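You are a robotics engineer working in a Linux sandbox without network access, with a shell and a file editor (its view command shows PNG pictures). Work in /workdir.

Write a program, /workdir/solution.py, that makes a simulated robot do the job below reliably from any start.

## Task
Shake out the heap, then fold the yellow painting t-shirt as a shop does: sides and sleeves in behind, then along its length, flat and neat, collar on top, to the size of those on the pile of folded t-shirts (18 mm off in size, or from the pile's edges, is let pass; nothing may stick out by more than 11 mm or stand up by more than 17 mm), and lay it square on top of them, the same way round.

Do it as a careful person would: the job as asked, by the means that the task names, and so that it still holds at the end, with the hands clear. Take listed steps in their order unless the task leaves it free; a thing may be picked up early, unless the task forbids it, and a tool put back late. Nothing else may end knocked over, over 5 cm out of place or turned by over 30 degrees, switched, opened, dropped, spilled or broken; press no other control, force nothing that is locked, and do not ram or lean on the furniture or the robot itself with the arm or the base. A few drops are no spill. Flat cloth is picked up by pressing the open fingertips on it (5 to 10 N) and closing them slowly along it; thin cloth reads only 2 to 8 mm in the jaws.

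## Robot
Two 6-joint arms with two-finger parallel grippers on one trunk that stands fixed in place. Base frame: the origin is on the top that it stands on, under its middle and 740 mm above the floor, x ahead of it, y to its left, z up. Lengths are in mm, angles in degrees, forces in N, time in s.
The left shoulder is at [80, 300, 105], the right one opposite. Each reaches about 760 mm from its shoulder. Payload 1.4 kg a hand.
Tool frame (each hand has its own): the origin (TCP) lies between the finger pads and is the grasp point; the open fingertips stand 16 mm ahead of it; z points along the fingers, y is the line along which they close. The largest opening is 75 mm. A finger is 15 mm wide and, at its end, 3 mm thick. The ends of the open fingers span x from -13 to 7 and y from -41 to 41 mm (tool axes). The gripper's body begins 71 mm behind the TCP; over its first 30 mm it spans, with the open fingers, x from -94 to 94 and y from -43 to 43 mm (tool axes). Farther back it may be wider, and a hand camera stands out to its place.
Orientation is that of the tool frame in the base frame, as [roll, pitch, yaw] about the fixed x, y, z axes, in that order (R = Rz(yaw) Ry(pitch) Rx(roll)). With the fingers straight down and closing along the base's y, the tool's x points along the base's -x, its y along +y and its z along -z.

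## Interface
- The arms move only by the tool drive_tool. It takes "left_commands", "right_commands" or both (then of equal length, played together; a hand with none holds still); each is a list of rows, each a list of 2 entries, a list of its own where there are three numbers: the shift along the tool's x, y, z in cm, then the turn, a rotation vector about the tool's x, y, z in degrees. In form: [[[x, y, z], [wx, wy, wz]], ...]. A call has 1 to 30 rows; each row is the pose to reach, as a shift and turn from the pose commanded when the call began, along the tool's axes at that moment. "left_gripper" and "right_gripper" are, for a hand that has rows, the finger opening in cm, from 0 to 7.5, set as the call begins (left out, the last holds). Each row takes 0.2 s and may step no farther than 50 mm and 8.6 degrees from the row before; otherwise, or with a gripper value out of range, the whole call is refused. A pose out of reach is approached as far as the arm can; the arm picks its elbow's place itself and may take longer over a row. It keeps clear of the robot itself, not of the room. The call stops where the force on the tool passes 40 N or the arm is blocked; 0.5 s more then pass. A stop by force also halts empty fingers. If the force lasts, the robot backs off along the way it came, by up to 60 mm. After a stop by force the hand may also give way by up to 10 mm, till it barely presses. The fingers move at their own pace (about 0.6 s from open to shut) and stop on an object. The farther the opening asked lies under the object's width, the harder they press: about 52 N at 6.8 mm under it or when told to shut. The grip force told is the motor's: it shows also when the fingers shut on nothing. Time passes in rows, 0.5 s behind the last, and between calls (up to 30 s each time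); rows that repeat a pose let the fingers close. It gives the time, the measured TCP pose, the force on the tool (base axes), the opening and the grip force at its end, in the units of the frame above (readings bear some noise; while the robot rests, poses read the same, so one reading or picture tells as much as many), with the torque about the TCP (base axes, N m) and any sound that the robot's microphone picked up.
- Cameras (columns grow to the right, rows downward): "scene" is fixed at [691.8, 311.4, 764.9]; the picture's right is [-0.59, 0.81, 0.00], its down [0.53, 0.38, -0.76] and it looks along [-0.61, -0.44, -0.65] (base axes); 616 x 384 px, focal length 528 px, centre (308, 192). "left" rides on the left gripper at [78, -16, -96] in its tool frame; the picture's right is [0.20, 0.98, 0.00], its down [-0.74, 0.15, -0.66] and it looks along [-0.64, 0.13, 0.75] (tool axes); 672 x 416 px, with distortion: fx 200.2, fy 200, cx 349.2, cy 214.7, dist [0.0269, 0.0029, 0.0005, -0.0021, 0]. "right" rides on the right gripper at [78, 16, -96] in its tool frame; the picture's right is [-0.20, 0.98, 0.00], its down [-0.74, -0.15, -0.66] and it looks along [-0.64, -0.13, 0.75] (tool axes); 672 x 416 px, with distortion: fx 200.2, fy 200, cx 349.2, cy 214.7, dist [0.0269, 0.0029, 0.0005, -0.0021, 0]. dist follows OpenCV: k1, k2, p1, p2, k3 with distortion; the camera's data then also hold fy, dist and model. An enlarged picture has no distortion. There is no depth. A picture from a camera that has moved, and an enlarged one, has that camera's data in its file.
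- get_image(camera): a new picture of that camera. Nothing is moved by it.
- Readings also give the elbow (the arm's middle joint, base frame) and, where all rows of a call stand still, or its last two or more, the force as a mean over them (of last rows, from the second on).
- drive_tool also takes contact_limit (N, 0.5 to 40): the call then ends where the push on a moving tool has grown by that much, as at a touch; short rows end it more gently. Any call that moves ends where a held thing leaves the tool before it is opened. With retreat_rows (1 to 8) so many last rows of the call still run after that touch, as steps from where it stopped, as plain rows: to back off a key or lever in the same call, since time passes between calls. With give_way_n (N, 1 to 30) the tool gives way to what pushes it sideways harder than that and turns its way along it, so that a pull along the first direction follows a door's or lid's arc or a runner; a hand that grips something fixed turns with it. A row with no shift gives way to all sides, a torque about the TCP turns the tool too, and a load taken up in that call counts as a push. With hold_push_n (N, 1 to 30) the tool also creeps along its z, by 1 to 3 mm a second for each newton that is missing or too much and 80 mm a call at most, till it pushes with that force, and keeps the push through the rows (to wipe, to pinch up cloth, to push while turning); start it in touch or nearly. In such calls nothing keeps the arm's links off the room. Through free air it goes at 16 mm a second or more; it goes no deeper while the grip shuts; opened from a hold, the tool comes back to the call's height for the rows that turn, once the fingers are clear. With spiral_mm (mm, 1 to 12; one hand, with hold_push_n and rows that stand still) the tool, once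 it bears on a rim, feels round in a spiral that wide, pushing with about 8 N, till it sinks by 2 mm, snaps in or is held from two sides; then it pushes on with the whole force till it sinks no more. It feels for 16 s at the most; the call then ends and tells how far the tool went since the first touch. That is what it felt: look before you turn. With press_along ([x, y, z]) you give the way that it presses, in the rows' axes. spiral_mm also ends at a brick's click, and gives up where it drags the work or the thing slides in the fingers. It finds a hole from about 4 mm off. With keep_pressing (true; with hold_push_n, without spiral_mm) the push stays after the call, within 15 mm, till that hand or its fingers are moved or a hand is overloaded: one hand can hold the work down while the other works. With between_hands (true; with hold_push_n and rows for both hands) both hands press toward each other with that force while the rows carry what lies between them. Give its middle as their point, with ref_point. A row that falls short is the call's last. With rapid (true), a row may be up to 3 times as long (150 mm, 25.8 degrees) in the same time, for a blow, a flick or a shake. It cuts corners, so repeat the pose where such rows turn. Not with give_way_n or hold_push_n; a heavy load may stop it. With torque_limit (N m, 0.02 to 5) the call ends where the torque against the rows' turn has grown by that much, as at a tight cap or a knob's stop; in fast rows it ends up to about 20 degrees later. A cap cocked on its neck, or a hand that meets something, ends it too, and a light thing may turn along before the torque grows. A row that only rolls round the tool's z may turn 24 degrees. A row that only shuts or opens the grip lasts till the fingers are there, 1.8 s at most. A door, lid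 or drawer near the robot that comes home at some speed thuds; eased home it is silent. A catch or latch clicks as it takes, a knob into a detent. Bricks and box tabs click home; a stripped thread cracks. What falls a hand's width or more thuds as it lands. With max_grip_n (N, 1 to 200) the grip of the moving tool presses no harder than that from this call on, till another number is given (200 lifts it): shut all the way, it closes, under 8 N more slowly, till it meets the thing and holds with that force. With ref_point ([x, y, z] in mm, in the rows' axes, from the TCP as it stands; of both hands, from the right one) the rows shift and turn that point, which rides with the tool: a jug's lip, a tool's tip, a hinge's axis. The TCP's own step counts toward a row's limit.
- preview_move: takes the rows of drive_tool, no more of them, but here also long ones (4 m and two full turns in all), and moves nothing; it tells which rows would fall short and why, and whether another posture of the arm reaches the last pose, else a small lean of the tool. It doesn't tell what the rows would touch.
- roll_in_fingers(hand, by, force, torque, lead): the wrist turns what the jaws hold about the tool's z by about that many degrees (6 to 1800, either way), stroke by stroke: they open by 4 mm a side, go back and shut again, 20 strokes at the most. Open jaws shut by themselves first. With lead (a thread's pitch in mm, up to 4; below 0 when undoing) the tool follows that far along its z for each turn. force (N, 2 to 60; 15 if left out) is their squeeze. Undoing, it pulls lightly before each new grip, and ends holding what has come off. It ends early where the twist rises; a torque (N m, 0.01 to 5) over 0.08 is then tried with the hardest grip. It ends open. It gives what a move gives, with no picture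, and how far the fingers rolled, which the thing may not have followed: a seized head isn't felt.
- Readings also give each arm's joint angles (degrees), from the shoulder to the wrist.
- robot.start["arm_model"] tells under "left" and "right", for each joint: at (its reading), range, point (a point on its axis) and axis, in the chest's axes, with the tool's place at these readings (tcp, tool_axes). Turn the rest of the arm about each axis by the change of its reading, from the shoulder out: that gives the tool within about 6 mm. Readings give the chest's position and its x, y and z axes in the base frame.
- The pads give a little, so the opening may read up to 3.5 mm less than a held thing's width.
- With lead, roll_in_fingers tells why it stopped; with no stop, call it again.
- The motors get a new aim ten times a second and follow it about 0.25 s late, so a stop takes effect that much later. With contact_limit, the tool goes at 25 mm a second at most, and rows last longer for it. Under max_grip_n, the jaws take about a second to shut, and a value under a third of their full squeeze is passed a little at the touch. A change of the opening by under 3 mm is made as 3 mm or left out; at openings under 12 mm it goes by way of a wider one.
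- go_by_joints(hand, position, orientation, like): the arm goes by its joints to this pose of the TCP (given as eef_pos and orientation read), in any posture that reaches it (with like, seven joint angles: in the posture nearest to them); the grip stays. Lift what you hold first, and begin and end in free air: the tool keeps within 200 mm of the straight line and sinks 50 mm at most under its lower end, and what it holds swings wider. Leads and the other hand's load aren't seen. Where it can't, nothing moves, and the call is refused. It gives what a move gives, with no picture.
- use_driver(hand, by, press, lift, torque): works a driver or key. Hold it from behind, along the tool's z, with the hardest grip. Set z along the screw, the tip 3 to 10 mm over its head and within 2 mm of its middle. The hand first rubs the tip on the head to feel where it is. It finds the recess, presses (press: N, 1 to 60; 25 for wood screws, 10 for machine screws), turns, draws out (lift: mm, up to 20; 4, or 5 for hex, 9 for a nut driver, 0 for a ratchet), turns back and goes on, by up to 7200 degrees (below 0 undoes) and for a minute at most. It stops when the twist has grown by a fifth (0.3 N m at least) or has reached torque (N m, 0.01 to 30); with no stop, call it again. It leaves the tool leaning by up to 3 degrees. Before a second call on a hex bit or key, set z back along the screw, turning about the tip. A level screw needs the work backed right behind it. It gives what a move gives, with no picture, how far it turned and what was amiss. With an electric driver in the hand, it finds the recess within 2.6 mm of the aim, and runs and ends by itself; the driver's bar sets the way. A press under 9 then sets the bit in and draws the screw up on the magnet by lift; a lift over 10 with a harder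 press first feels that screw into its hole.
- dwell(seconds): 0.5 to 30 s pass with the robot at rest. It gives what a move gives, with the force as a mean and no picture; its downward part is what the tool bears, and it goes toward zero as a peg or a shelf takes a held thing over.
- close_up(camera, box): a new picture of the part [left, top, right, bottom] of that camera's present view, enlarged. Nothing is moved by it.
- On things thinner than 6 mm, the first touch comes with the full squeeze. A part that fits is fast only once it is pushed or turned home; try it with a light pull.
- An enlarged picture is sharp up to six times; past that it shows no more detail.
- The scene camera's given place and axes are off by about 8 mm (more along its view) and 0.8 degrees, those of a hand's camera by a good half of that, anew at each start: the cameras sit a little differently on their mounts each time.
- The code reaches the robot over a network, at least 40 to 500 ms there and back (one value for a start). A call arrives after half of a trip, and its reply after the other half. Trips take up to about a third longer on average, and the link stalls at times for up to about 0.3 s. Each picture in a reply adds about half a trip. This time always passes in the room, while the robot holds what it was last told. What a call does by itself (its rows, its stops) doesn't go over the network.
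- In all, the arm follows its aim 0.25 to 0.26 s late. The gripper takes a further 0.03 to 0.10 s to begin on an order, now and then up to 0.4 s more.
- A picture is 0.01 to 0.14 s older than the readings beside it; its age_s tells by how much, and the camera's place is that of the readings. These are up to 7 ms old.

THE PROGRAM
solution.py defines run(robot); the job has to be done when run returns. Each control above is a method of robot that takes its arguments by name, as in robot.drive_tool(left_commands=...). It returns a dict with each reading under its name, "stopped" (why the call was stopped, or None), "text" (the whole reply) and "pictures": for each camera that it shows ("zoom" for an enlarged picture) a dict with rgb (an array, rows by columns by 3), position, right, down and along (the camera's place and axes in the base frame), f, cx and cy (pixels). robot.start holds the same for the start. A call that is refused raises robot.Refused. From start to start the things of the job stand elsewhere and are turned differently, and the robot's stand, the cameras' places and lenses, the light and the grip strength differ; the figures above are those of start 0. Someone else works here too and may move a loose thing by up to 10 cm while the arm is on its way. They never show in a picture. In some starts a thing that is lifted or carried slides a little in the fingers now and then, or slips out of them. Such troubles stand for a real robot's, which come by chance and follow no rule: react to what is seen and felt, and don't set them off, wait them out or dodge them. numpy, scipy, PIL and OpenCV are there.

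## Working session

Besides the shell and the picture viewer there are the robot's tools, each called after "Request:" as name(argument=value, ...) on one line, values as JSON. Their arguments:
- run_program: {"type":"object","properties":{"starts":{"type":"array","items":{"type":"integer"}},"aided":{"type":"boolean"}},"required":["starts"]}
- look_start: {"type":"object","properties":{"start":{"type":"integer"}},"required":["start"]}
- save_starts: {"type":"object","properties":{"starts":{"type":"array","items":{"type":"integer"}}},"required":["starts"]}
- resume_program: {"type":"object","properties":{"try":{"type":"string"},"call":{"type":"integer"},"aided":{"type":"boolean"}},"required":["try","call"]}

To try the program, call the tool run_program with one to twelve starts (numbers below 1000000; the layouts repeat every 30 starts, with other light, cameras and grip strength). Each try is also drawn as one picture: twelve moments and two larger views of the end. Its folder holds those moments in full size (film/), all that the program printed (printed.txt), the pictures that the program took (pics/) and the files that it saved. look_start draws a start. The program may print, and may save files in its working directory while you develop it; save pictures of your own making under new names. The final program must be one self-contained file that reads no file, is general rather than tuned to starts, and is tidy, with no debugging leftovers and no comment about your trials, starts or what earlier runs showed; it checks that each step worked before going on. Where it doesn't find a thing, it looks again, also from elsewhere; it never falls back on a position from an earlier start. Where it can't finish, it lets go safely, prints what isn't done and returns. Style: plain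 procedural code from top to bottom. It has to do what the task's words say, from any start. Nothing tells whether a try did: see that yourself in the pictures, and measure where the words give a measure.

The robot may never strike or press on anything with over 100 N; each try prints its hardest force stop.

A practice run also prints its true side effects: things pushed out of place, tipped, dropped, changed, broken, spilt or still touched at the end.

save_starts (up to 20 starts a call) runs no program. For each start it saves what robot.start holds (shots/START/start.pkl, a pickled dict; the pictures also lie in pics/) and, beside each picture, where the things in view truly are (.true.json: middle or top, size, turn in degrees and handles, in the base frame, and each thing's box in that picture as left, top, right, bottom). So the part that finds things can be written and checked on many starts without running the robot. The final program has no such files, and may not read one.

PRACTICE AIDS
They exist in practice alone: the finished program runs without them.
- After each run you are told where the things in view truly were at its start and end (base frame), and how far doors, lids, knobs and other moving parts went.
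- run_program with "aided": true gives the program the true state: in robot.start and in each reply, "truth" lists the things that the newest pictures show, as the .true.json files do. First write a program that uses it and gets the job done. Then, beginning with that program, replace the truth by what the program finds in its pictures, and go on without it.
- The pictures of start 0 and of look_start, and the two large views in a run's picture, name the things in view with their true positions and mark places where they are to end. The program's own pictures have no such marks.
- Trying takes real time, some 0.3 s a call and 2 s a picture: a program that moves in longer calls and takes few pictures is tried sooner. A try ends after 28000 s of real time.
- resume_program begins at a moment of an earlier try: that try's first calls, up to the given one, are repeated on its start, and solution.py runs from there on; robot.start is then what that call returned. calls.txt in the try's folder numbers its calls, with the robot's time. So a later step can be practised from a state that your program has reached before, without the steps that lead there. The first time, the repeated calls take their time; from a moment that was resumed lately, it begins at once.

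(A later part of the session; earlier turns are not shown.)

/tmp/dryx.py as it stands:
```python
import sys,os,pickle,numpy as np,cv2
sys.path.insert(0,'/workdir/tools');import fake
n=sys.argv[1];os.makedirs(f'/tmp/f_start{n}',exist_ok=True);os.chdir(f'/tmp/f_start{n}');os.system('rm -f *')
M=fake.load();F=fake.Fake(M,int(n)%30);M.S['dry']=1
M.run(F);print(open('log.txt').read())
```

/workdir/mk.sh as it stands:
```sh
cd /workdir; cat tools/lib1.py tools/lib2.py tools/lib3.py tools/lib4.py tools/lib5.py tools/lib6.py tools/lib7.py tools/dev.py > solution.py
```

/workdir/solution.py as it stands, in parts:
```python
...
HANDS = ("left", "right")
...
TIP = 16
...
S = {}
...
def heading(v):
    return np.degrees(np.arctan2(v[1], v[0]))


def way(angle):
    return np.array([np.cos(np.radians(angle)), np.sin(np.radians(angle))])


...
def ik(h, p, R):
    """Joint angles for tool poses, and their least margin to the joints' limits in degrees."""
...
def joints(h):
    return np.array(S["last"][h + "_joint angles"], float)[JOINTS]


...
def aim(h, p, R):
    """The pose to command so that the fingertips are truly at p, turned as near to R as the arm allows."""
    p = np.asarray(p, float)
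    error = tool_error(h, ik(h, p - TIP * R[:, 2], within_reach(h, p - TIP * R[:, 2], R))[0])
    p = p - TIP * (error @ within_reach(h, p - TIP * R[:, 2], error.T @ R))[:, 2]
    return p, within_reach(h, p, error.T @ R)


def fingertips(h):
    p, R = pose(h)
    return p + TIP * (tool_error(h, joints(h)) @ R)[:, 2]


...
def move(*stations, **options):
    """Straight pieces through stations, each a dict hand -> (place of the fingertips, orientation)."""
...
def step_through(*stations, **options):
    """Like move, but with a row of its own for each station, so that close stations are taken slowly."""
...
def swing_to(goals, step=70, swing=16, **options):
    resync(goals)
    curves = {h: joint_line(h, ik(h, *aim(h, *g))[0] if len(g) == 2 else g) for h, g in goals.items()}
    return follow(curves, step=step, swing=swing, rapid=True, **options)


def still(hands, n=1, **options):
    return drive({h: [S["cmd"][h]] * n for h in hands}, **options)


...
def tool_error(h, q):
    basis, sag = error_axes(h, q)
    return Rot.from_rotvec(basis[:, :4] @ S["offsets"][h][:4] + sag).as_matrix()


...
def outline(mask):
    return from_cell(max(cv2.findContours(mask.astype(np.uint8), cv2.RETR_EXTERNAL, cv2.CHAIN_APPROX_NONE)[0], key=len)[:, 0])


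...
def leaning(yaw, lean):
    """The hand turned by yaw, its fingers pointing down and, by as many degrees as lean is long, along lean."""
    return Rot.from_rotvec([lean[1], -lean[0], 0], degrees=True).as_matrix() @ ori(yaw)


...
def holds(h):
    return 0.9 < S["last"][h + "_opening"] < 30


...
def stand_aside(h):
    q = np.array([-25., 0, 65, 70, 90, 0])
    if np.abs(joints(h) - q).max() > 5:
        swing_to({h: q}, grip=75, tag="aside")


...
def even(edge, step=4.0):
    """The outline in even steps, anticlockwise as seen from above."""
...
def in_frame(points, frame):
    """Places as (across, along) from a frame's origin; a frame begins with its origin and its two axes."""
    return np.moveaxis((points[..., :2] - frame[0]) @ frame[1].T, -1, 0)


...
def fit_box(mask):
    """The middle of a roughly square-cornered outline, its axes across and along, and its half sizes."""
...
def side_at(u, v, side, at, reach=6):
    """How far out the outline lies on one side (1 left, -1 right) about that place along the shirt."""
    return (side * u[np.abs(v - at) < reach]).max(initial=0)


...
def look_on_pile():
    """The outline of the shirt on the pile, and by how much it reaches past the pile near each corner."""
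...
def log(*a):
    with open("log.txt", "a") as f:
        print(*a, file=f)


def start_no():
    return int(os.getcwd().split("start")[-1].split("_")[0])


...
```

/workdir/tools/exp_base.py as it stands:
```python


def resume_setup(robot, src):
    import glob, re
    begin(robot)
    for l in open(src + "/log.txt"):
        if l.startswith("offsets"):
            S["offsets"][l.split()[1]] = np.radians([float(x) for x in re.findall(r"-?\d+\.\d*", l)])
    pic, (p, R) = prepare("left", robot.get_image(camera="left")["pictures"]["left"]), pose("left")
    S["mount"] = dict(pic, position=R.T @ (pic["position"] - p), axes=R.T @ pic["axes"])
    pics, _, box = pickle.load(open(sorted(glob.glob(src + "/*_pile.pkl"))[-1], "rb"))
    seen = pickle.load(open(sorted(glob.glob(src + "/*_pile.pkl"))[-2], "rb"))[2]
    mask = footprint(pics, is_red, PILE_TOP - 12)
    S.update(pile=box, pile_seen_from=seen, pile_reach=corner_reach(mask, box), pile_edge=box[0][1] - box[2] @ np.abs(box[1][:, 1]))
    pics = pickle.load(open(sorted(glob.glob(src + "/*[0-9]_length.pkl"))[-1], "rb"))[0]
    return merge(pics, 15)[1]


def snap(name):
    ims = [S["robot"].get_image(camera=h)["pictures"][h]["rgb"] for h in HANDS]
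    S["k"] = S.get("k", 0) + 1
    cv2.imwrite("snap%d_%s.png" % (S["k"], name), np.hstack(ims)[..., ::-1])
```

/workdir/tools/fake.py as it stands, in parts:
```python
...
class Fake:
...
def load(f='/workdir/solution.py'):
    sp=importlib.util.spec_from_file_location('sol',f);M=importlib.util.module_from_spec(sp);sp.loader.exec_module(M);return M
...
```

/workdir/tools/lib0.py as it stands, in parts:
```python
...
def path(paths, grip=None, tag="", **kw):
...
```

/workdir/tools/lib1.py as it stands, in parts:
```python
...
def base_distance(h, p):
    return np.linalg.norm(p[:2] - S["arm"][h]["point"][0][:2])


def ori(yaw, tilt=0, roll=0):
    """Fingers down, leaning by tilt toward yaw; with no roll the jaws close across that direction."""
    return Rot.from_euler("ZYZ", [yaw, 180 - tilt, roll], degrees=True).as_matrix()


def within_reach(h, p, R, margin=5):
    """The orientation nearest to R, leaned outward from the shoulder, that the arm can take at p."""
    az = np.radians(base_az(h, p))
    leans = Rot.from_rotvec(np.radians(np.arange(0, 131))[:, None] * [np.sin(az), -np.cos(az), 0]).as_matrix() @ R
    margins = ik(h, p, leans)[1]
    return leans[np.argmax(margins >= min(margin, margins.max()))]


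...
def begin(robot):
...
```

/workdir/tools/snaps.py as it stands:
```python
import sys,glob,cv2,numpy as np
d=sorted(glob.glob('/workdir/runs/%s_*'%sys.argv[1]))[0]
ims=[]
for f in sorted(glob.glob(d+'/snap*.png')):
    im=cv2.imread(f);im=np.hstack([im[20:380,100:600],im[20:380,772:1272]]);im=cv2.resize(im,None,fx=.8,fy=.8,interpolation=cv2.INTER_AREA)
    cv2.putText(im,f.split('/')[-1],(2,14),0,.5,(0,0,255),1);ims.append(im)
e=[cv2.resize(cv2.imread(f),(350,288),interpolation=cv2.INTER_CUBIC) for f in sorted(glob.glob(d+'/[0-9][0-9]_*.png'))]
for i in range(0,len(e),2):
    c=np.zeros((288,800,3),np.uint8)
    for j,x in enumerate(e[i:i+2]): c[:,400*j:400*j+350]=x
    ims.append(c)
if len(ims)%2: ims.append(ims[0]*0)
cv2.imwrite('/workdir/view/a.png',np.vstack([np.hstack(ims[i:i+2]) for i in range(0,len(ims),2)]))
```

```bash
cd /workdir; cat > tools/exp1.py <<'E'


def edge_hold(h, p, outward, lean):
    """The hand with its jaws round an edge, pointing inward by lean, and turned toward its arm as far as it must."""
    for twist in range(0, 41, 2):
        d = way(heading(outward) - twist * (h == "right"))
        R = leaning(heading(d) + (90 if h == "right" else -90), -lean * d)
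        if h == "left" or ik(h, *aim(h, p, R))[1] > 8 and ik(h, p - TIP * R[:, 2], R)[1] > 8:
            break
    return p, R


def scoop(mask, box, at_v=-8, lean=55, width=42, depth=26):
    centre, (across, along), half = box
    u, v = in_frame(even(outline(mask), 2), box)
    floor = {h: 0 for h in HANDS}

    def at(out, z, opening=width):
        stations = {}
        for h, s in zip(HANDS, (1, -1)):
            c = np.r_[-s * across * np.cos(np.radians(lean)), np.sin(np.radians(lean))]
            p = np.r_[centre + s * (side_at(u, v, s, at_v, 15) + out) * across + at_v * along, z + floor[h]]
            stations[h] = edge_hold(h, p + (opening / 2 + 2) * c, s * across, lean)
        return stations
    swing_to(at(14, 70), grip=width, hold=1, tag="over")
    step_through(at(14, 30), at(14, 10), at(14, 3), at(14, -2), at(14, -5), tag="feel")
    floor = {h: fingertips(h)[2] - at(0, 0)[h][0][2] for h in HANDS}
    log("floor", floor)
    step_through(at(14, 4), *[at(out, 3) for out in np.linspace(6, -depth, 5)], tag="scoop")
    snap("scooped")
    step_through(*[at(-depth, 1, w) for w in np.linspace(width, 12, 6)[1:]], grip=0, max_grip_n=45, tag="shut")
    snap("shut")
    return all(holds(h) for h in HANDS)


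def ease(x, a, b):
    s = np.clip((x - a) / (b - a), 0, 1)
    return s * s * (3 - 2 * s)


def carry(box, at_v=-8):
    centre, axes, half = S["pile"]
    span = np.linalg.norm(fingertips("left") - fingertips("right"))
    log("carry", "span", round(span), "width", 2 * box[2][0])

    def at(s, z, out=0, dv=0):
        across = way(heading(box[1][0]) + s * (heading(axes[0]) - heading(box[1][0])))
        middle = box[0] + s * (centre + 4 * axes[0] - box[0]) + (at_v + dv) * way(heading(across) - 90)
        lean = {"left": 55 - 40 * min(1, s / 0.6), "right": 55 + 15 * s}
        return {h: edge_hold(h, np.r_[middle + k * (span / 2 + out) * across, z], k * across, lean[h]) for h, k in zip(HANDS, (1, -1))}
    move(at(0, 60, 2), at(0.05, 110, 3), at(0.2, 150, 3), step=25, tag="lift")
    snap("lift")
    move(*[at(s, 150, 3) for s in np.linspace(0.3, 1, 8)], step=30, tag="carry")
    snap("carry")
    move(at(1, 105, 3), step=12, tag="lower")
    snap("lower")
    move(at(1, 56, 3), step=12, tag="lower")
    snap("down")
    still(HANDS, 1, grip=26, tag="open")
    move(at(1, 66, 15), at(1, 80, 40), at(1, 135, 50), step=25, tag="off")


def run(robot):
    mask = resume_setup(robot, "/workdir/runs/025_start%d" % start_no())
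    box = fit_box(mask)
    if scoop(mask, box):
        carry(box)
    stand_aside("right")
    S["name"] = "dragged"
    look_on_pile()
E
sh mk.sh; cat tools/exp_base.py tools/exp1.py >> solution.py; python /tmp/dryx.py 59
```

```text
over t=1.8/0 | l [348 104  98] e[0 0 0]/0 tilt53 F[-1  0  0] o42.0 g0 | r [ 345 -122   98] e[0 0 0]/0 tilt56 F[-1  0  0] o42.0 g0 c183 
feel t=3.6/0 | l [348 104  23] e[0 0 0]/0 tilt53 F[-1  0  0] o42.0 g0 | r [ 345 -122   23] e[0 0 0]/0 tilt56 F[-1  0  0] o42.0 g0 c183 
floor {'left': np.float64(-5.001352395117042), 'right': np.float64(-4.998783039091425)}
scoop t=5.6/0 | l [347  64  26] e[0 0 0]/0 tilt53 F[-1  0  0] o42.0 g0 | r [345 -82  26] e[0 0 0]/0 tilt56 F[-1  0  0] o42.0 g0 c103 
shut t=7.4/0 | l [347  73  12] e[0 0 0]/0 tilt53 F[-1  0  0] o4.0 g0 | r [345 -91  12] e[0 0 0]/0 tilt56 F[-1  0  0] o4.0 g0 c120 
carry span 138 width 200.6651423028381
lift t=9.8/0 | l [338 151 162] e[0 0 0]/0 tilt40 F[-1  0  0] o4.0 g0 | r [346 -17 158] e[0 0 0]/0 tilt59 F[-1  0  0] o4.0 g0 c124 
carry t=12.8/0 | l [301 451 165] e[0 0 0]/0 tilt14 F[-1  0  0] o4.0 g0 | r [349 296 155] e[0 0 0]/0 tilt71 F[-1  0  0] o4.0 g0 c119 
lower t=14.4/0 | l [303 453 120] e[0 0 0]/0 tilt13 F[-1  0  0] o4.0 g0 | r [350 297 110] e[0 0 0]/0 tilt71 F[-1  0  0] o4.0 g0 c119 
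lower t=16.2/0 | l [303 453  71] e[0 0 0]/0 tilt13 F[-1  0  0] o4.0 g0 | r [350 297  61] e[0 0 0]/0 tilt71 F[-1  0  0] o4.0 g0 c119 
open t=17.2/0 | l [303 453  71] e[0 0 0]/0 tilt13 F[-1  0  0] o26.0 g0 | r [350 297  61] e[0 0 0]/0 tilt71 F[-1  0  0] o26.0 g0 c119 
off t=19.0/0 | l [287 496 151] e[0 0 0]/0 tilt12 F[-1  0  0] o26.0 g0 | r [365 252 140] e[0 0 0]/0 tilt71 F[-1  0  0] o26.0 g0 c207 
aside t=22.4/1 | r [ 382 -450  326] e[0 0 0]/0 tilt45 F[-1  0  0] o75.0 g0 c538 
pile t=24.6/1 | l [306 334 316] e[0 0 0]/0 tilt42 F[-1  0  0] o75.0 g0 c476 
pile t=26.6/1 | l [411 549 284] e[0 0 0]/0 tilt34 F[-1  0  0] o75.0 g0 c547 
   T [[250, 142, 2], [268, 66, 1], [147, 44, 1], [318, 122, 3]] [192, -30, 2] 0.17 128.0
   TC [[-337, -100], [-191, -76], [-221, -260], [-353, -262]] red [334.0, 375.0, 31.0] 16.0 top 128.0
```

Request:
resume_program(try="025_start59", call=230, aided=true)

```text
start 59: the program ran to its end; ended at 383 s after 28 calls; force stops 0; side effects: none; picture: runs/027_start59/film.png
truly, at the start (base frame, mm): yellow painting t-shirt middle [245.0, 61.0, 35.0], its own corners (two of the hem, then the upper outer ends) [[250.0, 142.0, 2.0], [268.0, 66.0, 1.0], [147.0, 44.0, 1.0], [318.0, 122.0, 3.0]], the middle of its top edge [192.0, -30.0, 2.0], 17% lying open; folded red t-shirt middle [334.0, 375.0, 31.0], turned 106.0 degrees; folded blue t-shirt middle [325.0, 362.0, 10.0], turned 104.0 degrees
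truly, at the end (base frame, mm): yellow painting t-shirt middle [343.0, 373.0, 60.0], its own corners (two of the hem, then the upper outer ends) [[285.0, 320.0, 49.0], [267.0, 345.0, 51.0], [289.0, 455.0, 49.0], [325.0, 333.0, 58.0]], the middle of its top edge [260.0, 355.0, 55.0], 23% lying open; folded red t-shirt middle [335.0, 372.0, 31.0], turned 106.0 degrees; folded blue t-shirt middle [325.0, 359.0, 10.0], turned 104.0 degrees
```

```bash
cd /workdir; d=$(ls -d runs/027*); cat $d/log.txt | cut -c1-230; python tools/snaps.py 027
```

```text
over t=358.6/3 | l [348 102  98] e[0 2 0]/0 tilt53 F[3 0 1] o41.6 g0 | r [ 347 -124   95] e[-2  2  3]/1 tilt55 F[-3  1  0] o42.0 g0 c183 
feel t=360.1/5 | l [345 102  26] e[ 2  3 -2]/1 tilt54 F[0 0 3] o41.6 g0 | r [ 348 -123   28] e[-3  1 -5]/1 tilt57 F[-1 -7 10] o41.6 g0 c181 
floor {'left': np.float64(-2.3853155718675687), 'right': np.float64(0.6271240962793634)}
scoop t=361.9/12 | l [347  62  30] e[ 0  2 -2]/1 tilt54 F[-3  1  1] o41.6 g0 | r [349 -84  30] e[-4  2  2]/0 tilt55 F[ 0 -1  2] o41.6 g0 c103 
shut t=363.7/28 | l [347  68  20] e[ 1  5 -5]/2 tilt55 F[ 2 -1  2] o6.3 g46 | r [349 -89  21] e[-4 -2 -4]/1 tilt57 F[2 2 0] o7.3 g44 c113 
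carry span 130 width 200.6651423028381
lift t=366.2/50 | l [337 143 164] e[ 1  4 -2]/1 tilt41 F[-4  0 -2] o6.3 g45 | r [350 -14 158] e[-4  0  1]/1 tilt58 F[-4  1 -1] o7.3 g43 c114 
carry t=369.3/75 | l [301 442 166] e[1 6 0]/2 tilt15 F[ 0 -1  1] o5.9 g44 | r [351 299 147] e[-4  1  8]/1 tilt71 F[-2  0 -1] o7.0 g42 c108 
lower t=371.0/91 | l [303 443 122] e[ 1  6 -2]/1 tilt15 F[0 0 1] o5.9 g44 | r [353 298 106] e[-4  1  4]/1 tilt71 F[1 3 0] o7.0 g42 c110 
lower t=372.7/108 | l [303 443  73] e[ 1  6 -2]/1 tilt15 F[1 0 3] o5.9 g44 | r [354 301  65] e[-5 -1 -3]/1 tilt72 F[4 6 2] o7.0 g43 c106 
open t=374.1/121 | l [303 445  73] e[ 1  4 -1]/1 tilt14 F[-3 -1  0] o25.9 g0 | r [353 302  69] e[-5 -2 -8]/2 tilt73 F[0 0 4] o25.5 g0 c108 
off t=375.8/130 | l [287 494 150] e[ 1 -1  1]/0 tilt12 F[2 2 0] o25.9 g0 | r [368 253 134] e[-5  2  6]/0 tilt71 F[8 8 0] o26.2 g0 c204 
aside t=379.0/132 | r [ 382 -448  325] e[ 1 -3  1]/0 tilt45 F[ 3 -1  4] o74.9 g0 c537 
pile t=381.0/133 | l [308 334 315] e[-2  0  1]/1 tilt42 F[ 0  0 -1] o74.5 g0 c476 
pile t=382.8/136 | l [409 551 285] e[ 2 -2 -1]/0 tilt34 F[-2 -2 -3] o74.5 g0 c547 
ONPILE dragged [[0, -8], [14, -16], [4, -13], [-2, -22]] size [198 197] off [-2  3] -4.2 out [ 3. 10.]
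   T [[285, 320, 49], [267, 345, 51], [289, 455, 49], [325, 333, 58]] [260, 355, 55] 0.23 89.0
   TC [[-105, 92], [85, 104], [103, -102], [-89, -87]] red [335.0, 372.0, 31.0] 16.0 top 89.0
```

View /workdir/view/a.png

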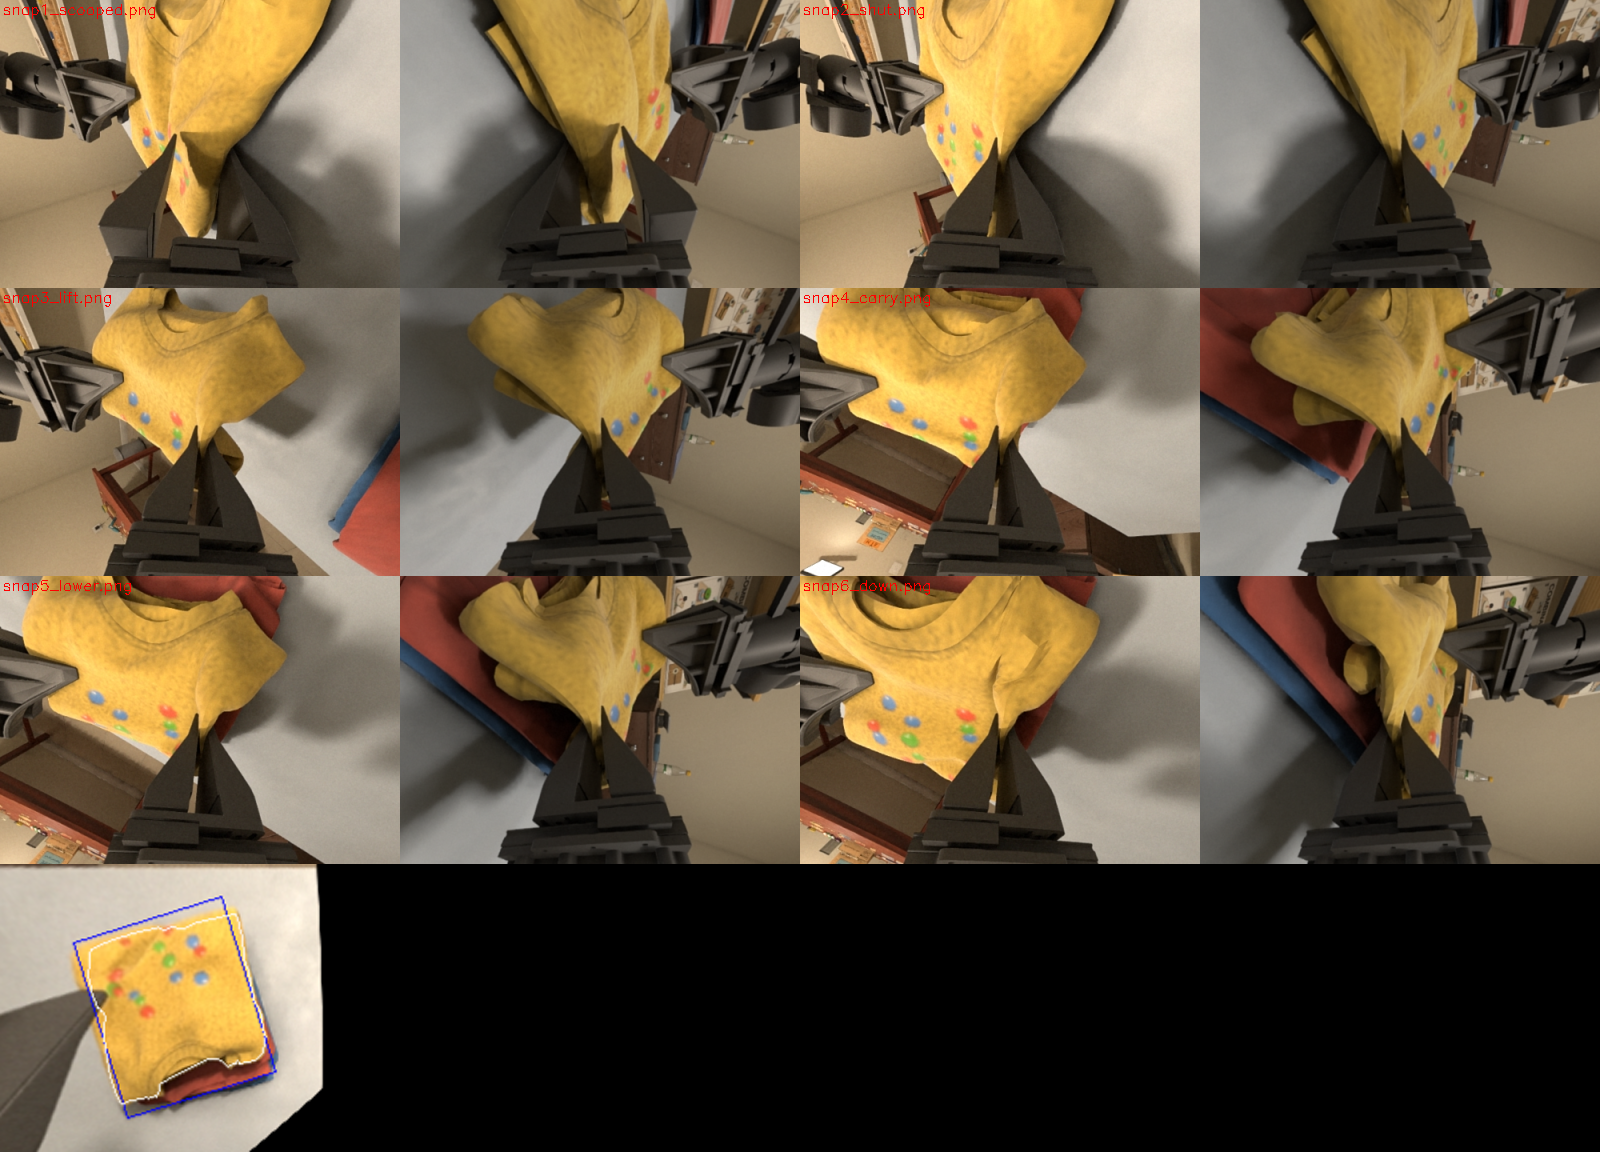

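```bash
cd /workdir; cat > /tmp/rr4.py <<'E'
import sys,os,pickle,numpy as np
sys.path.insert(0,'/workdir/tools');import fake
os.chdir('/tmp/f_start0')
M=fake.load();F=fake.Fake(M,0);M.begin(F)
piles=pickle.load(open('/tmp/piles.pkl','rb'))
for n,(c,a) in piles.items():
    c=np.array(c[:2]);side=M.way(a+90);al=M.way(a)
    s='%2d %s %4.0f R:'%(n,c,a)
    for v,z in ((55,190),(30,140),(-42,58)):
      p=np.r_[c-66*side+v*al,z]
      s+=' d%3.0f'%M.base_distance('right',p)
      for lean in (72,85):
        for tw in (0,-15,-30,-45):
            R=M.leaning(a+tw,lean*M.way(a+90+tw))
            q,m=M.ik('right',p-16*R[:,2],R)
            s+=' %3.0f'%m
        s+=' |'
      s+='|'
    p=np.r_[c+66*side+55*al,190];R=M.within_reach('left',p+[0,0,16],M.ori(a));print(s,' L',np.round([R[:2,2]@side,R[:2,2]@al],2))
E
python /tmp/rr4.py
```

```text
 0 [357. 412.]    7 R: d746 -54 -23  -1   8 | -33  -2  19  27 || d731 -30   1  22  25 | -12  18  29  27 || d693  19  36  29  23 |  29  30  28  27 ||  L [0.11 0.29]
 1 [322. 417.]    8 R: d735 -43 -13   8  16 | -22   8  28  27 || d722 -19  11  30  24 |  -2  28  29  27 || d685  29  35  29  22 |  32  30  28  26 ||  L [0.1  0.24]
 2 [346. 387.]   -4 R: d703   1  25  27  21 |  22  30  28  26 || d693  23  33  26  20 |  31  29  28  26 || d668  37  30  24  17 |  31  29  27  25 ||  L [0.13 0.24]
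 3 [324. 383.]   -7 R: d685  22  32  25  18 |  31  29  27  25 || d677  37  31  24  17 |  31  29  27  25 || d658  35  28  22  14 |  30  28  26  24 ||  L [0.13 0.22]
 4 [377. 358.]   -9 R: d687  16  33  27  20 |  31  29  28  26 || d677  38  32  26  19 |  31  29  27  25 || d655  36  30  23  15 |  30  28  27  24 ||  L [0.13 0.28]
 5 [380. 424.]   -1 R: d756 -45 -19  -3   1 | -25   1  18  22 || d744 -23   3  18  20 |  -7  19  28  26 || d715  19  32  26  19 |  28  29  27  26 ||  L [0.16 0.3 ]
 6 [323. 410.]   -8 R: d708  10  29  24  17 |  31  29  27  25 || d700  29  30  24  16 |  30  29  27  25 || d684  34  27  21  13 |  30  28  26  23 ||  L [0.15 0.21]
 7 [367. 352.]   -3 R: d685   6  33  29  23 |  28  30  28  26 || d673  30  35  28  22 |  32  30  28  26 || d644  39  32  26  19 |  31  29  27  25 ||  L [0.1  0.27]
 8 [331. 463.]    1 R: d771 -51 -26 -12 -11 | -31  -6   8  10 || d760 -30  -6   7   7 | -14  10  23  24 || d733   9  30  25  18 |  18  29  27  25 ||  L [0.17 0.26]
 9 [368. 426.]    4 R: d759 -57 -28  -8  -1 | -36  -7  12  20 || d746 -34  -5  14  20 | -17  11  29  27 || d711  12  34  28  22 |  22  30  28  26 ||  L [0.14 0.3 ]
10 [310. 400.]   10 R: d718 -35  -3  19  26 | -13  18  29  27 || d703 -10  21  31  25 |   8  31  29  27 || d665  40  36  29  23 |  33  30  28  27 ||  L [0.09 0.23]
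11 [336. 338.]   -2 R: d658  26  35  29  22 |  32  30  28  26 || d647  42  34  28  21 |  32  30  28  26 || d619  39  32  25  18 |  31  27  25  25 ||  L [0.08 0.24]
12 [330. 361.]  -11 R: d663  37  30  24  17 |  31  29  27  25 || d656  36  30  23  15 |  30  28  27  24 || d642  33  27  20  11 |  30  28  26  23 ||  L [0.13 0.22]
13 [368. 339.]  -13 R: d661  38  31  25  18 |  31  29  27  25 || d653  37  30  24  16 |  31  29  27  25 || d636  34  28  21  12 |  30  28  26  23 ||  L [0.13 0.26]
14 [336. 415.]    3 R: d733 -32  -4  13  18 | -11  17  28  27 || d720  -9  18  29  22 |   8  30  28  26 || d689  35  33  27  20 |  31  29  28  26 ||  L [0.12 0.25]
15 [329. 342.]   27 R: d701 -84 -37  -2  24 | -52 -13  20  30 || d680 -54  -8  27  34 | -28  11  32  30 || d622  11  39  40  33 |  19  35  31  28 ||  L [-0.01  0.22]
16 [325. 445.]  -16 R: d731   7  19  18   3 |  28  28  26  23 || d728  22  26  19  10 |  29  27  25  23 || d723  30  23  16   5 |  28  27  25  21 ||  L [0.2  0.19]
17 [357. 429.]    4 R: d756 -53 -24  -6   1 | -32  -4  15  22 || d743 -30  -2  16  21 | -13  15  28  27 || d709  15  34  28  21 |  25  30  28  26 ||  L [0.13 0.28]
18 [343. 411.]   -7 R: d719  -2  19  25  19 |  19  29  27  25 || d711  18  31  25  18 |  31  29  27  25 || d691  35  29  22  14 |  30  28  26  24 ||  L [0.16 0.24]
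19 [339. 429.]   -6 R: d734 -14   7  17  13 |   7  28  27  25 || d726   6  26  25  18 |  23  29  27  25 || d706  35  29  22  15 |  30  28  26  24 ||  L [0.17 0.24]
20 [378. 331.]   -4 R: d671  14  36  29  23 |  33  30  28  27 || d659  38  35  29  22 |  32  30  28  26 || d630  40  33  26  19 |  31  29  27  25 ||  L [0.09 0.29]
21 [379. 379.]  -11 R: d703  10  30  25  18 |  31  29  27  25 || d695  30  31  24  17 |  31  29  27  25 || d676  35  28  22  14 |  30  28  26  24 ||  L [0.16 0.28]
22 [334. 450.]  -21 R: d734  10  18  12  -7 |  29  27  25  16 || d733  23  24  17   1 |  29  27  25  21 || d734  28  21  13  -1 |  28  26  24  12 ||  L [0.22 0.19]
23 [359. 364.]   21 R: d726 -85 -43 -11  12 | -58 -21  10  29 || d706 -57 -15  17  32 | -34   3  31  29 || d652   5  45  37  30 |  19  33  31  29 ||  L [0.01 0.28]
24 [375. 373.]    0 R: d711 -19  10  28  24 |   3  30  29  27 || d698   5  33  29  23 |  23  30  28  27 || d666  41  34  27  20 |  32  30  28  26 ||  L [0.11 0.29]
25 [333. 325.]  -16 R: d627  36  29  22  14 |  30  28  26  24 || d622  35  28  21  13 |  30  28  26  24 || d612  32  25  18   8 |  26  24  25  22 ||  L [0.12 0.23]
26 [390. 431.]    9 R: d781 -88 -55 -32 -19 | -67 -35 -12   1 || d766 -64 -31  -8   3 | -47 -15   8  20 || d724 -13  18  31  25 |  -2  27  29  27 ||  L [0.12 0.34]
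27 [368. 417.]   17 R: d770 -100 -62 -34 -15 | -76 -42 -14   5 || d752 -73 -36  -8   9 | -54 -19   8  26 || d703 -16  19  34  28 |  -5  29  30  28 ||  L [0.07 0.3 ]
28 [393. 401.]    6 R: d753 -63 -31  -9   3 | -42 -11  12  23 || d738 -39  -7  15  25 | -21   9  29  27 || d698  12  36  30  24 |  22  30  29  27 ||  L [0.11 0.32]
29 [334. 375.]   16 R: d715 -56 -19   9  26 | -32   3  30  28 || d698 -29   8  35  29 |  -9  25  30  28 || d651  29  41  33  27 |  34  32  30  28 ||  L [0.05 0.25]
```

```bash
cd /workdir; python - <<'E'
import sys;sys.path.insert(0,'/tmp');from sub import sub
s=open('tools/exp1.py').read()
a=s.index('def edge_hold');b=s.index('def scoop')
s=s[:a]+'''def edge_hold(h, p, outward, lean):
    """The hand with its jaws round an edge, pointing inward by lean; far out, the right hand lies flatter and points more from its shoulder."""
    for s in np.linspace(0, 1, 21):
        d = way(heading(outward) - 45 * s)
        R = leaning(heading(d) + (90 if h == "right" else -90), -(lean + min(2 * s, 1) * (86 - lean)) * d)
        if h == "left" or ik(h, p - TIP * R[:, 2], tool_error(h, joints(h)).T @ R)[1] > 8:
            break
    return p, R


'''+s[b:]
s=s.replace('at_v=-8','at_v=-42')
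a=s.index('    move(at(0, 60, 2)');b=s.index('def run')
s=s[:a]+'''    move(at(0, 60, 2), at(0.05, 130, 3, 10), at(0.2, 198, 3, 30), step=28, tag="lift")
    snap("lift")
    move(*[at(s, 198, 3, 30 + 65 * s) for s in np.linspace(0.3, 1, 8)], step=30, tag="carry")
    snap("carry")
    move(at(1, 176, 3, 95), at(1, 155, 3, 64), step=15, tag="lower")
    snap("lower")
    move(at(1, 125, 3, 34), at(1, 95, 3, 14), at(1, 70, 3, 3), at(1, 56, 3), step=15, tag="lower")
    snap("down")
    still(HANDS, 1, grip=26, tag="open")
    move(at(1, 66, 15), at(1, 80, 40), at(1, 135, 50), step=25, tag="off")


'''+s[b:]
open('tools/exp1.py','w').write(s)
E
sh mk.sh; cat tools/exp_base.py tools/exp1.py >> solution.py; python /tmp/dryx.py 59 | cut -c1-200
```

```text
over t=1.8/0 | l [314 104  98] e[0 0 0]/0 tilt53 F[-1  0  0] o42.0 g0 | r [ 311 -122   98] e[0 0 0]/0 tilt56 F[-1  0  0] o42.0 g0 c182 
feel t=3.6/0 | l [314 104  23] e[0 0 0]/0 tilt53 F[-1  0  0] o42.0 g0 | r [ 311 -122   23] e[0 0 0]/0 tilt56 F[-1  0  0] o42.0 g0 c182 
floor {'left': np.float64(-5.001308505892082), 'right': np.float64(-4.999020050771733)}
scoop t=5.6/0 | l [313  64  26] e[0 0 0]/0 tilt53 F[-1  0  0] o42.0 g0 | r [311 -82  26] e[0 0 0]/0 tilt56 F[-1  0  0] o42.0 g0 c102 
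shut t=7.4/0 | l [313  73  12] e[0 0 0]/0 tilt53 F[-1  0  0] o4.0 g0 | r [311 -91  12] e[0 0 0]/0 tilt56 F[-1  0  0] o4.0 g0 c119 
carry span 137 width 200.6651423028381
lift t=9.8/0 | l [334 150 210] e[0 0 0]/0 tilt40 F[-1  0  0] o4.0 g0 | r [342 -17 206] e[0 0 0]/0 tilt59 F[-1  0  0] o4.0 g0 c123 
carry t=13.0/0 | l [356 468 213] e[0 0 0]/0 tilt21 F[-1  0  0] o4.0 g0 | r [404 314 199] e[0 0 0]/0 tilt87 F[-1  0  0] o4.0 g0 c118 
lower t=14.6/0 | l [329 460 170] e[0 0 0]/0 tilt15 F[-1  0  0] o4.0 g0 | r [377 305 158] e[0 0 0]/0 tilt81 F[-1  0  0] o4.0 g0 c119 
lower t=17.0/0 | l [271 442  71] e[0 0 0]/0 tilt14 F[-1  0  0] o4.0 g0 | r [319 287  61] e[0 0 0]/0 tilt71 F[-1  0  0] o4.0 g0 c119 
open t=18.0/0 | l [271 442  71] e[0 0 0]/0 tilt14 F[-1  0  0] o26.0 g0 | r [319 287  61] e[0 0 0]/0 tilt71 F[-1  0  0] o26.0 g0 c119 
off t=19.8/0 | l [255 486 151] e[0 0 0]/0 tilt12 F[-1  0  0] o26.0 g0 | r [333 242 140] e[0 0 0]/0 tilt71 F[-1  0  0] o26.0 g0 c195 
aside t=23.2/0 | r [ 382 -450  326] e[0 0 0]/0 tilt45 F[-1  0  0] o75.0 g0 c534 
pile t=25.4/0 | l [306 334 316] e[0 0 0]/0 tilt42 F[-1  0  0] o75.0 g0 c476 
pile t=27.4/0 | l [411 549 284] e[0 0 0]/0 tilt34 F[-1  0  0] o75.0 g0 c547 
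   T [[250, 142, 2], [268, 66, 1], [147, 44, 1], [318, 122, 3]] [192, -30, 2] 0.17 128.0
   TC [[-337, -100], [-191, -76], [-221, -260], [-353, -262]] red [334.0, 375.0, 31.0] 16.0 top 128.0
```

Request:
resume_program(try="025_start59", call=230, aided=true)

```text
start 59: the program ran to its end; ended at 384 s after 28 calls; force stops 0; side effects: none; picture: runs/028_start59/film.png
truly, at the start (base frame, mm): yellow painting t-shirt middle [245.0, 61.0, 35.0], its own corners (two of the hem, then the upper outer ends) [[250.0, 142.0, 2.0], [268.0, 66.0, 1.0], [147.0, 44.0, 1.0], [318.0, 122.0, 3.0]], the middle of its top edge [192.0, -30.0, 2.0], 17% lying open; folded red t-shirt middle [334.0, 375.0, 31.0], turned 106.0 degrees; folded blue t-shirt middle [325.0, 362.0, 10.0], turned 104.0 degrees
truly, at the end (base frame, mm): yellow painting t-shirt middle [338.0, 376.0, 58.0], its own corners (two of the hem, then the upper outer ends) [[266.0, 321.0, 52.0], [254.0, 360.0, 55.0], [284.0, 439.0, 62.0], [326.0, 331.0, 51.0]], the middle of its top edge [231.0, 333.0, 43.0], 26% lying open; folded red t-shirt middle [334.0, 371.0, 31.0], turned 106.0 degrees; folded blue t-shirt middle [324.0, 359.0, 10.0], turned 104.0 degrees
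```

```bash
cd /workdir; d=$(ls -d runs/028*); cat $d/log.txt | cut -c1-230; python tools/snaps.py 028
```

```text
over t=358.6/3 | l [314 102  98] e[0 2 0]/0 tilt54 F[-4  0  0] o41.6 g0 | r [ 313 -124   95] e[-2  2  3]/1 tilt55 F[-1  0  0] o42.0 g0 c181 
feel t=360.1/4 | l [311 101  26] e[ 3  3 -3]/1 tilt54 F[ 0 -1  3] o41.6 g0 | r [ 313 -123   29] e[-3  1 -6]/2 tilt57 F[-1 -7 10] o41.6 g0 c180 
floor {'left': np.float64(-2.2633483509254226), 'right': np.float64(0.8754976981897009)}
scoop t=361.9/10 | l [313  62  31] e[ 0  2 -2]/0 tilt54 F[ 4 -1 -1] o41.6 g0 | r [315 -84  31] e[-4  2  1]/0 tilt55 F[-1 -1  1] o42.0 g0 c102 
shut t=364.1/28 | l [312  68  19] e[ 1  5 -5]/1 tilt55 F[1 0 2] o5.2 g51 | r [315 -89  20] e[-4 -1 -3]/1 tilt57 F[3 1 1] o8.0 g42 c113 
carry span 130 width 200.6651423028381
lift t=366.4/47 | l [332 144 212] e[ 2  3 -2]/1 tilt41 F[-4  0 -3] o5.2 g51 | r [347 -13 205] e[-5  0  2]/1 tilt58 F[-4  0 -1] o7.7 g41 c115 
carry t=370.2/73 | l [357 459 212] e[1 6 1]/2 tilt22 F[-1 -4 -2] o4.9 g50 | r [406 316 192] e[-4  1  7]/1 tilt87 F[-1  2  0] o7.0 g44 c108 
lower t=371.9/87 | l [331 451 172] e[ 0  5 -1]/1 tilt15 F[-3 -2 -3] o4.9 g50 | r [381 306 151] e[-5  2  6]/1 tilt80 F[ 8 10 -1] o7.0 g44 c110 
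lower t=374.2/107 | l [271 433  72] e[ 1  6 -1]/1 tilt15 F[2 1 4] o4.9 g50 | r [324 291  62] e[-6  0 -1]/1 tilt72 F[-2 -2  3] o7.0 g44 c108 
open t=375.4/118 | l [270 434  72] e[2 5 0]/1 tilt14 F[2 1 1] o25.9 g0 | r [323 292  67] e[-5 -1 -6]/2 tilt72 F[1 2 3] o25.9 g0 c108 
off t=376.9/126 | l [255 482 150] e[2 0 1]/0 tilt12 F[-1 -1 -1] o25.9 g0 | r [337 244 134] e[-6  2  6]/1 tilt71 F[-2 -1 -2] o26.2 g0 c196 
aside t=380.1/128 | r [ 385 -448  326] e[-3 -2  0]/0 tilt45 F[ 3 -1  4] o74.9 g0 c534 
pile t=382.1/129 | l [307 333 316] e[-1  2  1]/0 tilt42 F[0 2 2] o74.5 g0 c477 
pile t=384.0/131 | l [409 552 285] e[ 2 -2 -1]/0 tilt34 F[-2 -1 -1] o74.5 g0 c548 
ONPILE dragged [[10, -13], [5, 0], [-7, 10], [3, 2]] size [198 222] off [-3 -5] 4.6 out [6. 6.]
   T [[266, 321, 52], [254, 360, 55], [284, 439, 62], [326, 331, 51]] [231, 333, 43] 0.26 87.0
   TC [[-89, 114], [113, 89], [98, -104], [-98, -99]] red [334.0, 371.0, 31.0] 16.0 top 87.0
```

View /workdir/view/a.png

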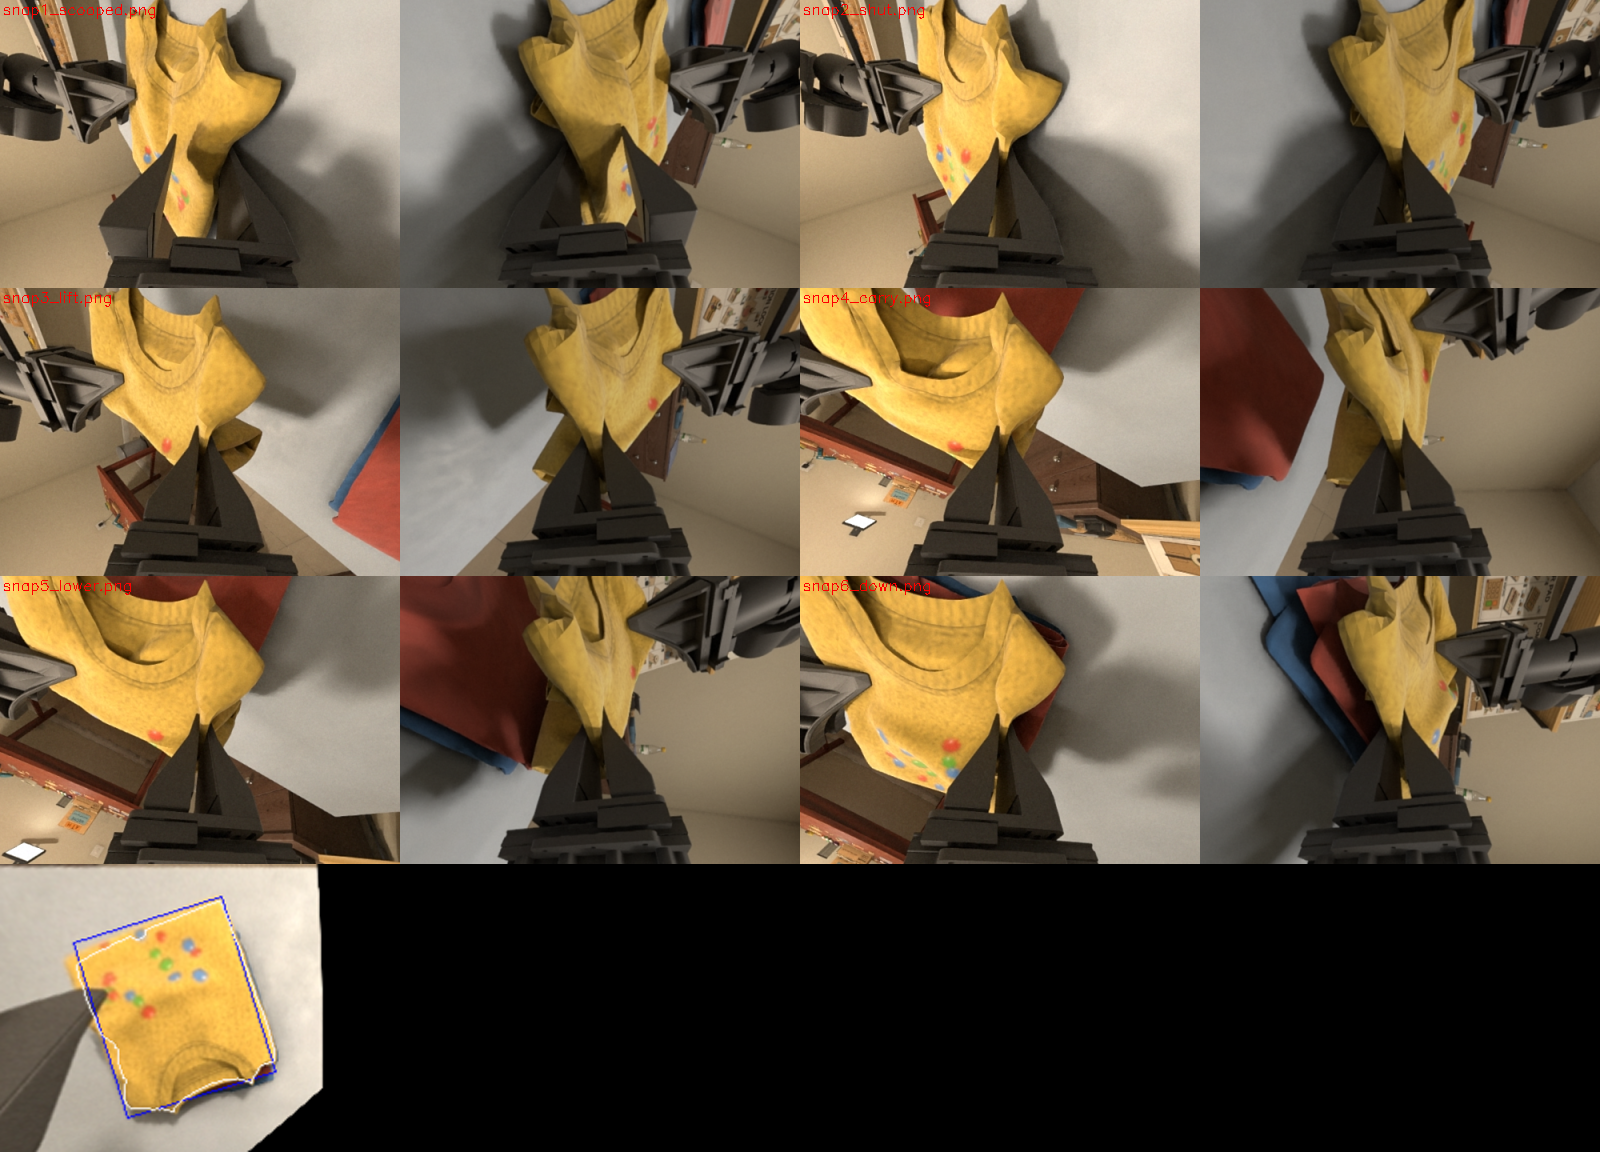

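```bash
cd /workdir; for s in 50 51 57 58 59; do grep -A1 -E "^VIEW .* (sides|length)" runs/025_start$s/log.txt | grep "   T" | cut -c1-200; done; cat tools/sv.py; python tools/sv.py runs/025_start5*/*_st_length.pkl
```

```text
   T [[66, -102, 9], [91, -10, 26], [450, -15, 20], [431, -87, 6]] [528, -38, 2] 0.49 37.0
   T [[274, -87, 8], [291, -10, 23], [389, 40, 4], [381, -106, 9]] [237, -49, 2] 0.3 49.0
   T [[87, -10, 6], [95, 83, 16], [424, -21, 17], [478, -57, 7]] [543, -38, 2] 0.56 31.0
   T [[273, -42, 9], [283, 46, 12], [344, 60, 9], [318, -90, 9]] [241, 16, 2] 0.3 39.0
   T [[129, -109, 3], [141, 90, 15], [435, 33, 15], [390, 6, 19]] [509, -6, 2] 0.52 40.0
   T [[336, -116, 3], [358, 82, 8], [461, 73, 16], [341, -65, 18]] [256, 14, 6] 0.28 48.0
   T [[74, -62, 26], [129, 59, 23], [454, 31, 16], [451, -40, 13]] [520, -11, 2] 0.52 31.0
   T [[290, -44, 15], [333, 63, 18], [310, 30, 12], [283, -37, 16]] [238, -22, 2] 0.27 46.0
   T [[71, -57, 30], [69, -9, 10], [449, 38, 21], [456, -28, 11]] [531, -6, 2] 0.52 36.0
   T [[268, -41, 10], [270, -4, 14], [326, 70, 11], [328, -52, 9]] [241, -17, 2] 0.27 39.0
"""sv.py pkl... : stereo pictures (raw left zoom, plan, heights)"""
import sys,os;sys.path.insert(0,'/workdir/tools')
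from st import *
out=[]
H=int(os.environ.get('H',330))
for f in sys.argv[1:]:
    (a,b),box,z0,pics=pickle.load(open(f,'rb'))
    lo=40 if z0>40 else 0
    z,s,col=sweep(a,b,box[1],box[3],box[3]-box[2],box[1]-box[0],zs=np.arange(lo-10,lo+80,1.5))
    im=paint(z,s,col,lo,lo+60);w=im.shape[1]//2
    x,y=np.meshgrid(box[1]-1.5*np.arange(im.shape[0]),box[3]-1.5*np.arange(w),indexing='ij')
    u,v=M.project(a if z0<40 else b,np.stack([x,y,0*x+z0],-1));im[:,:w]=cv2.remap((a if z0<40 else b)['rgb'],u,v,cv2.INTER_CUBIC)[...,::-1]
    im=cv2.resize(im,(int(im.shape[1]*H/im.shape[0]),H));t=f.split('runs/')[-1][:-4].replace('_start','/')
    cv2.putText(im,t,(2,H-4),0,.4,(0,0,0),3);cv2.putText(im,t,(2,H-4),0,.4,(255,255,255),1);out.append(im)
rows=[[]]
for im in out:
    if sum(i.shape[1] for i in rows[-1])+im.shape[1]>int(os.environ.get('W',1600)): rows.append([])
    rows[-1].append(im)
rows=[np.hstack(r) for r in rows];W=max(r.shape[1] for r in rows)
cv2.imwrite('/workdir/view/a.png',np.vstack([np.pad(r,((0,0),(0,W-r.shape[1]),(0,0))) for r in rows]))
```

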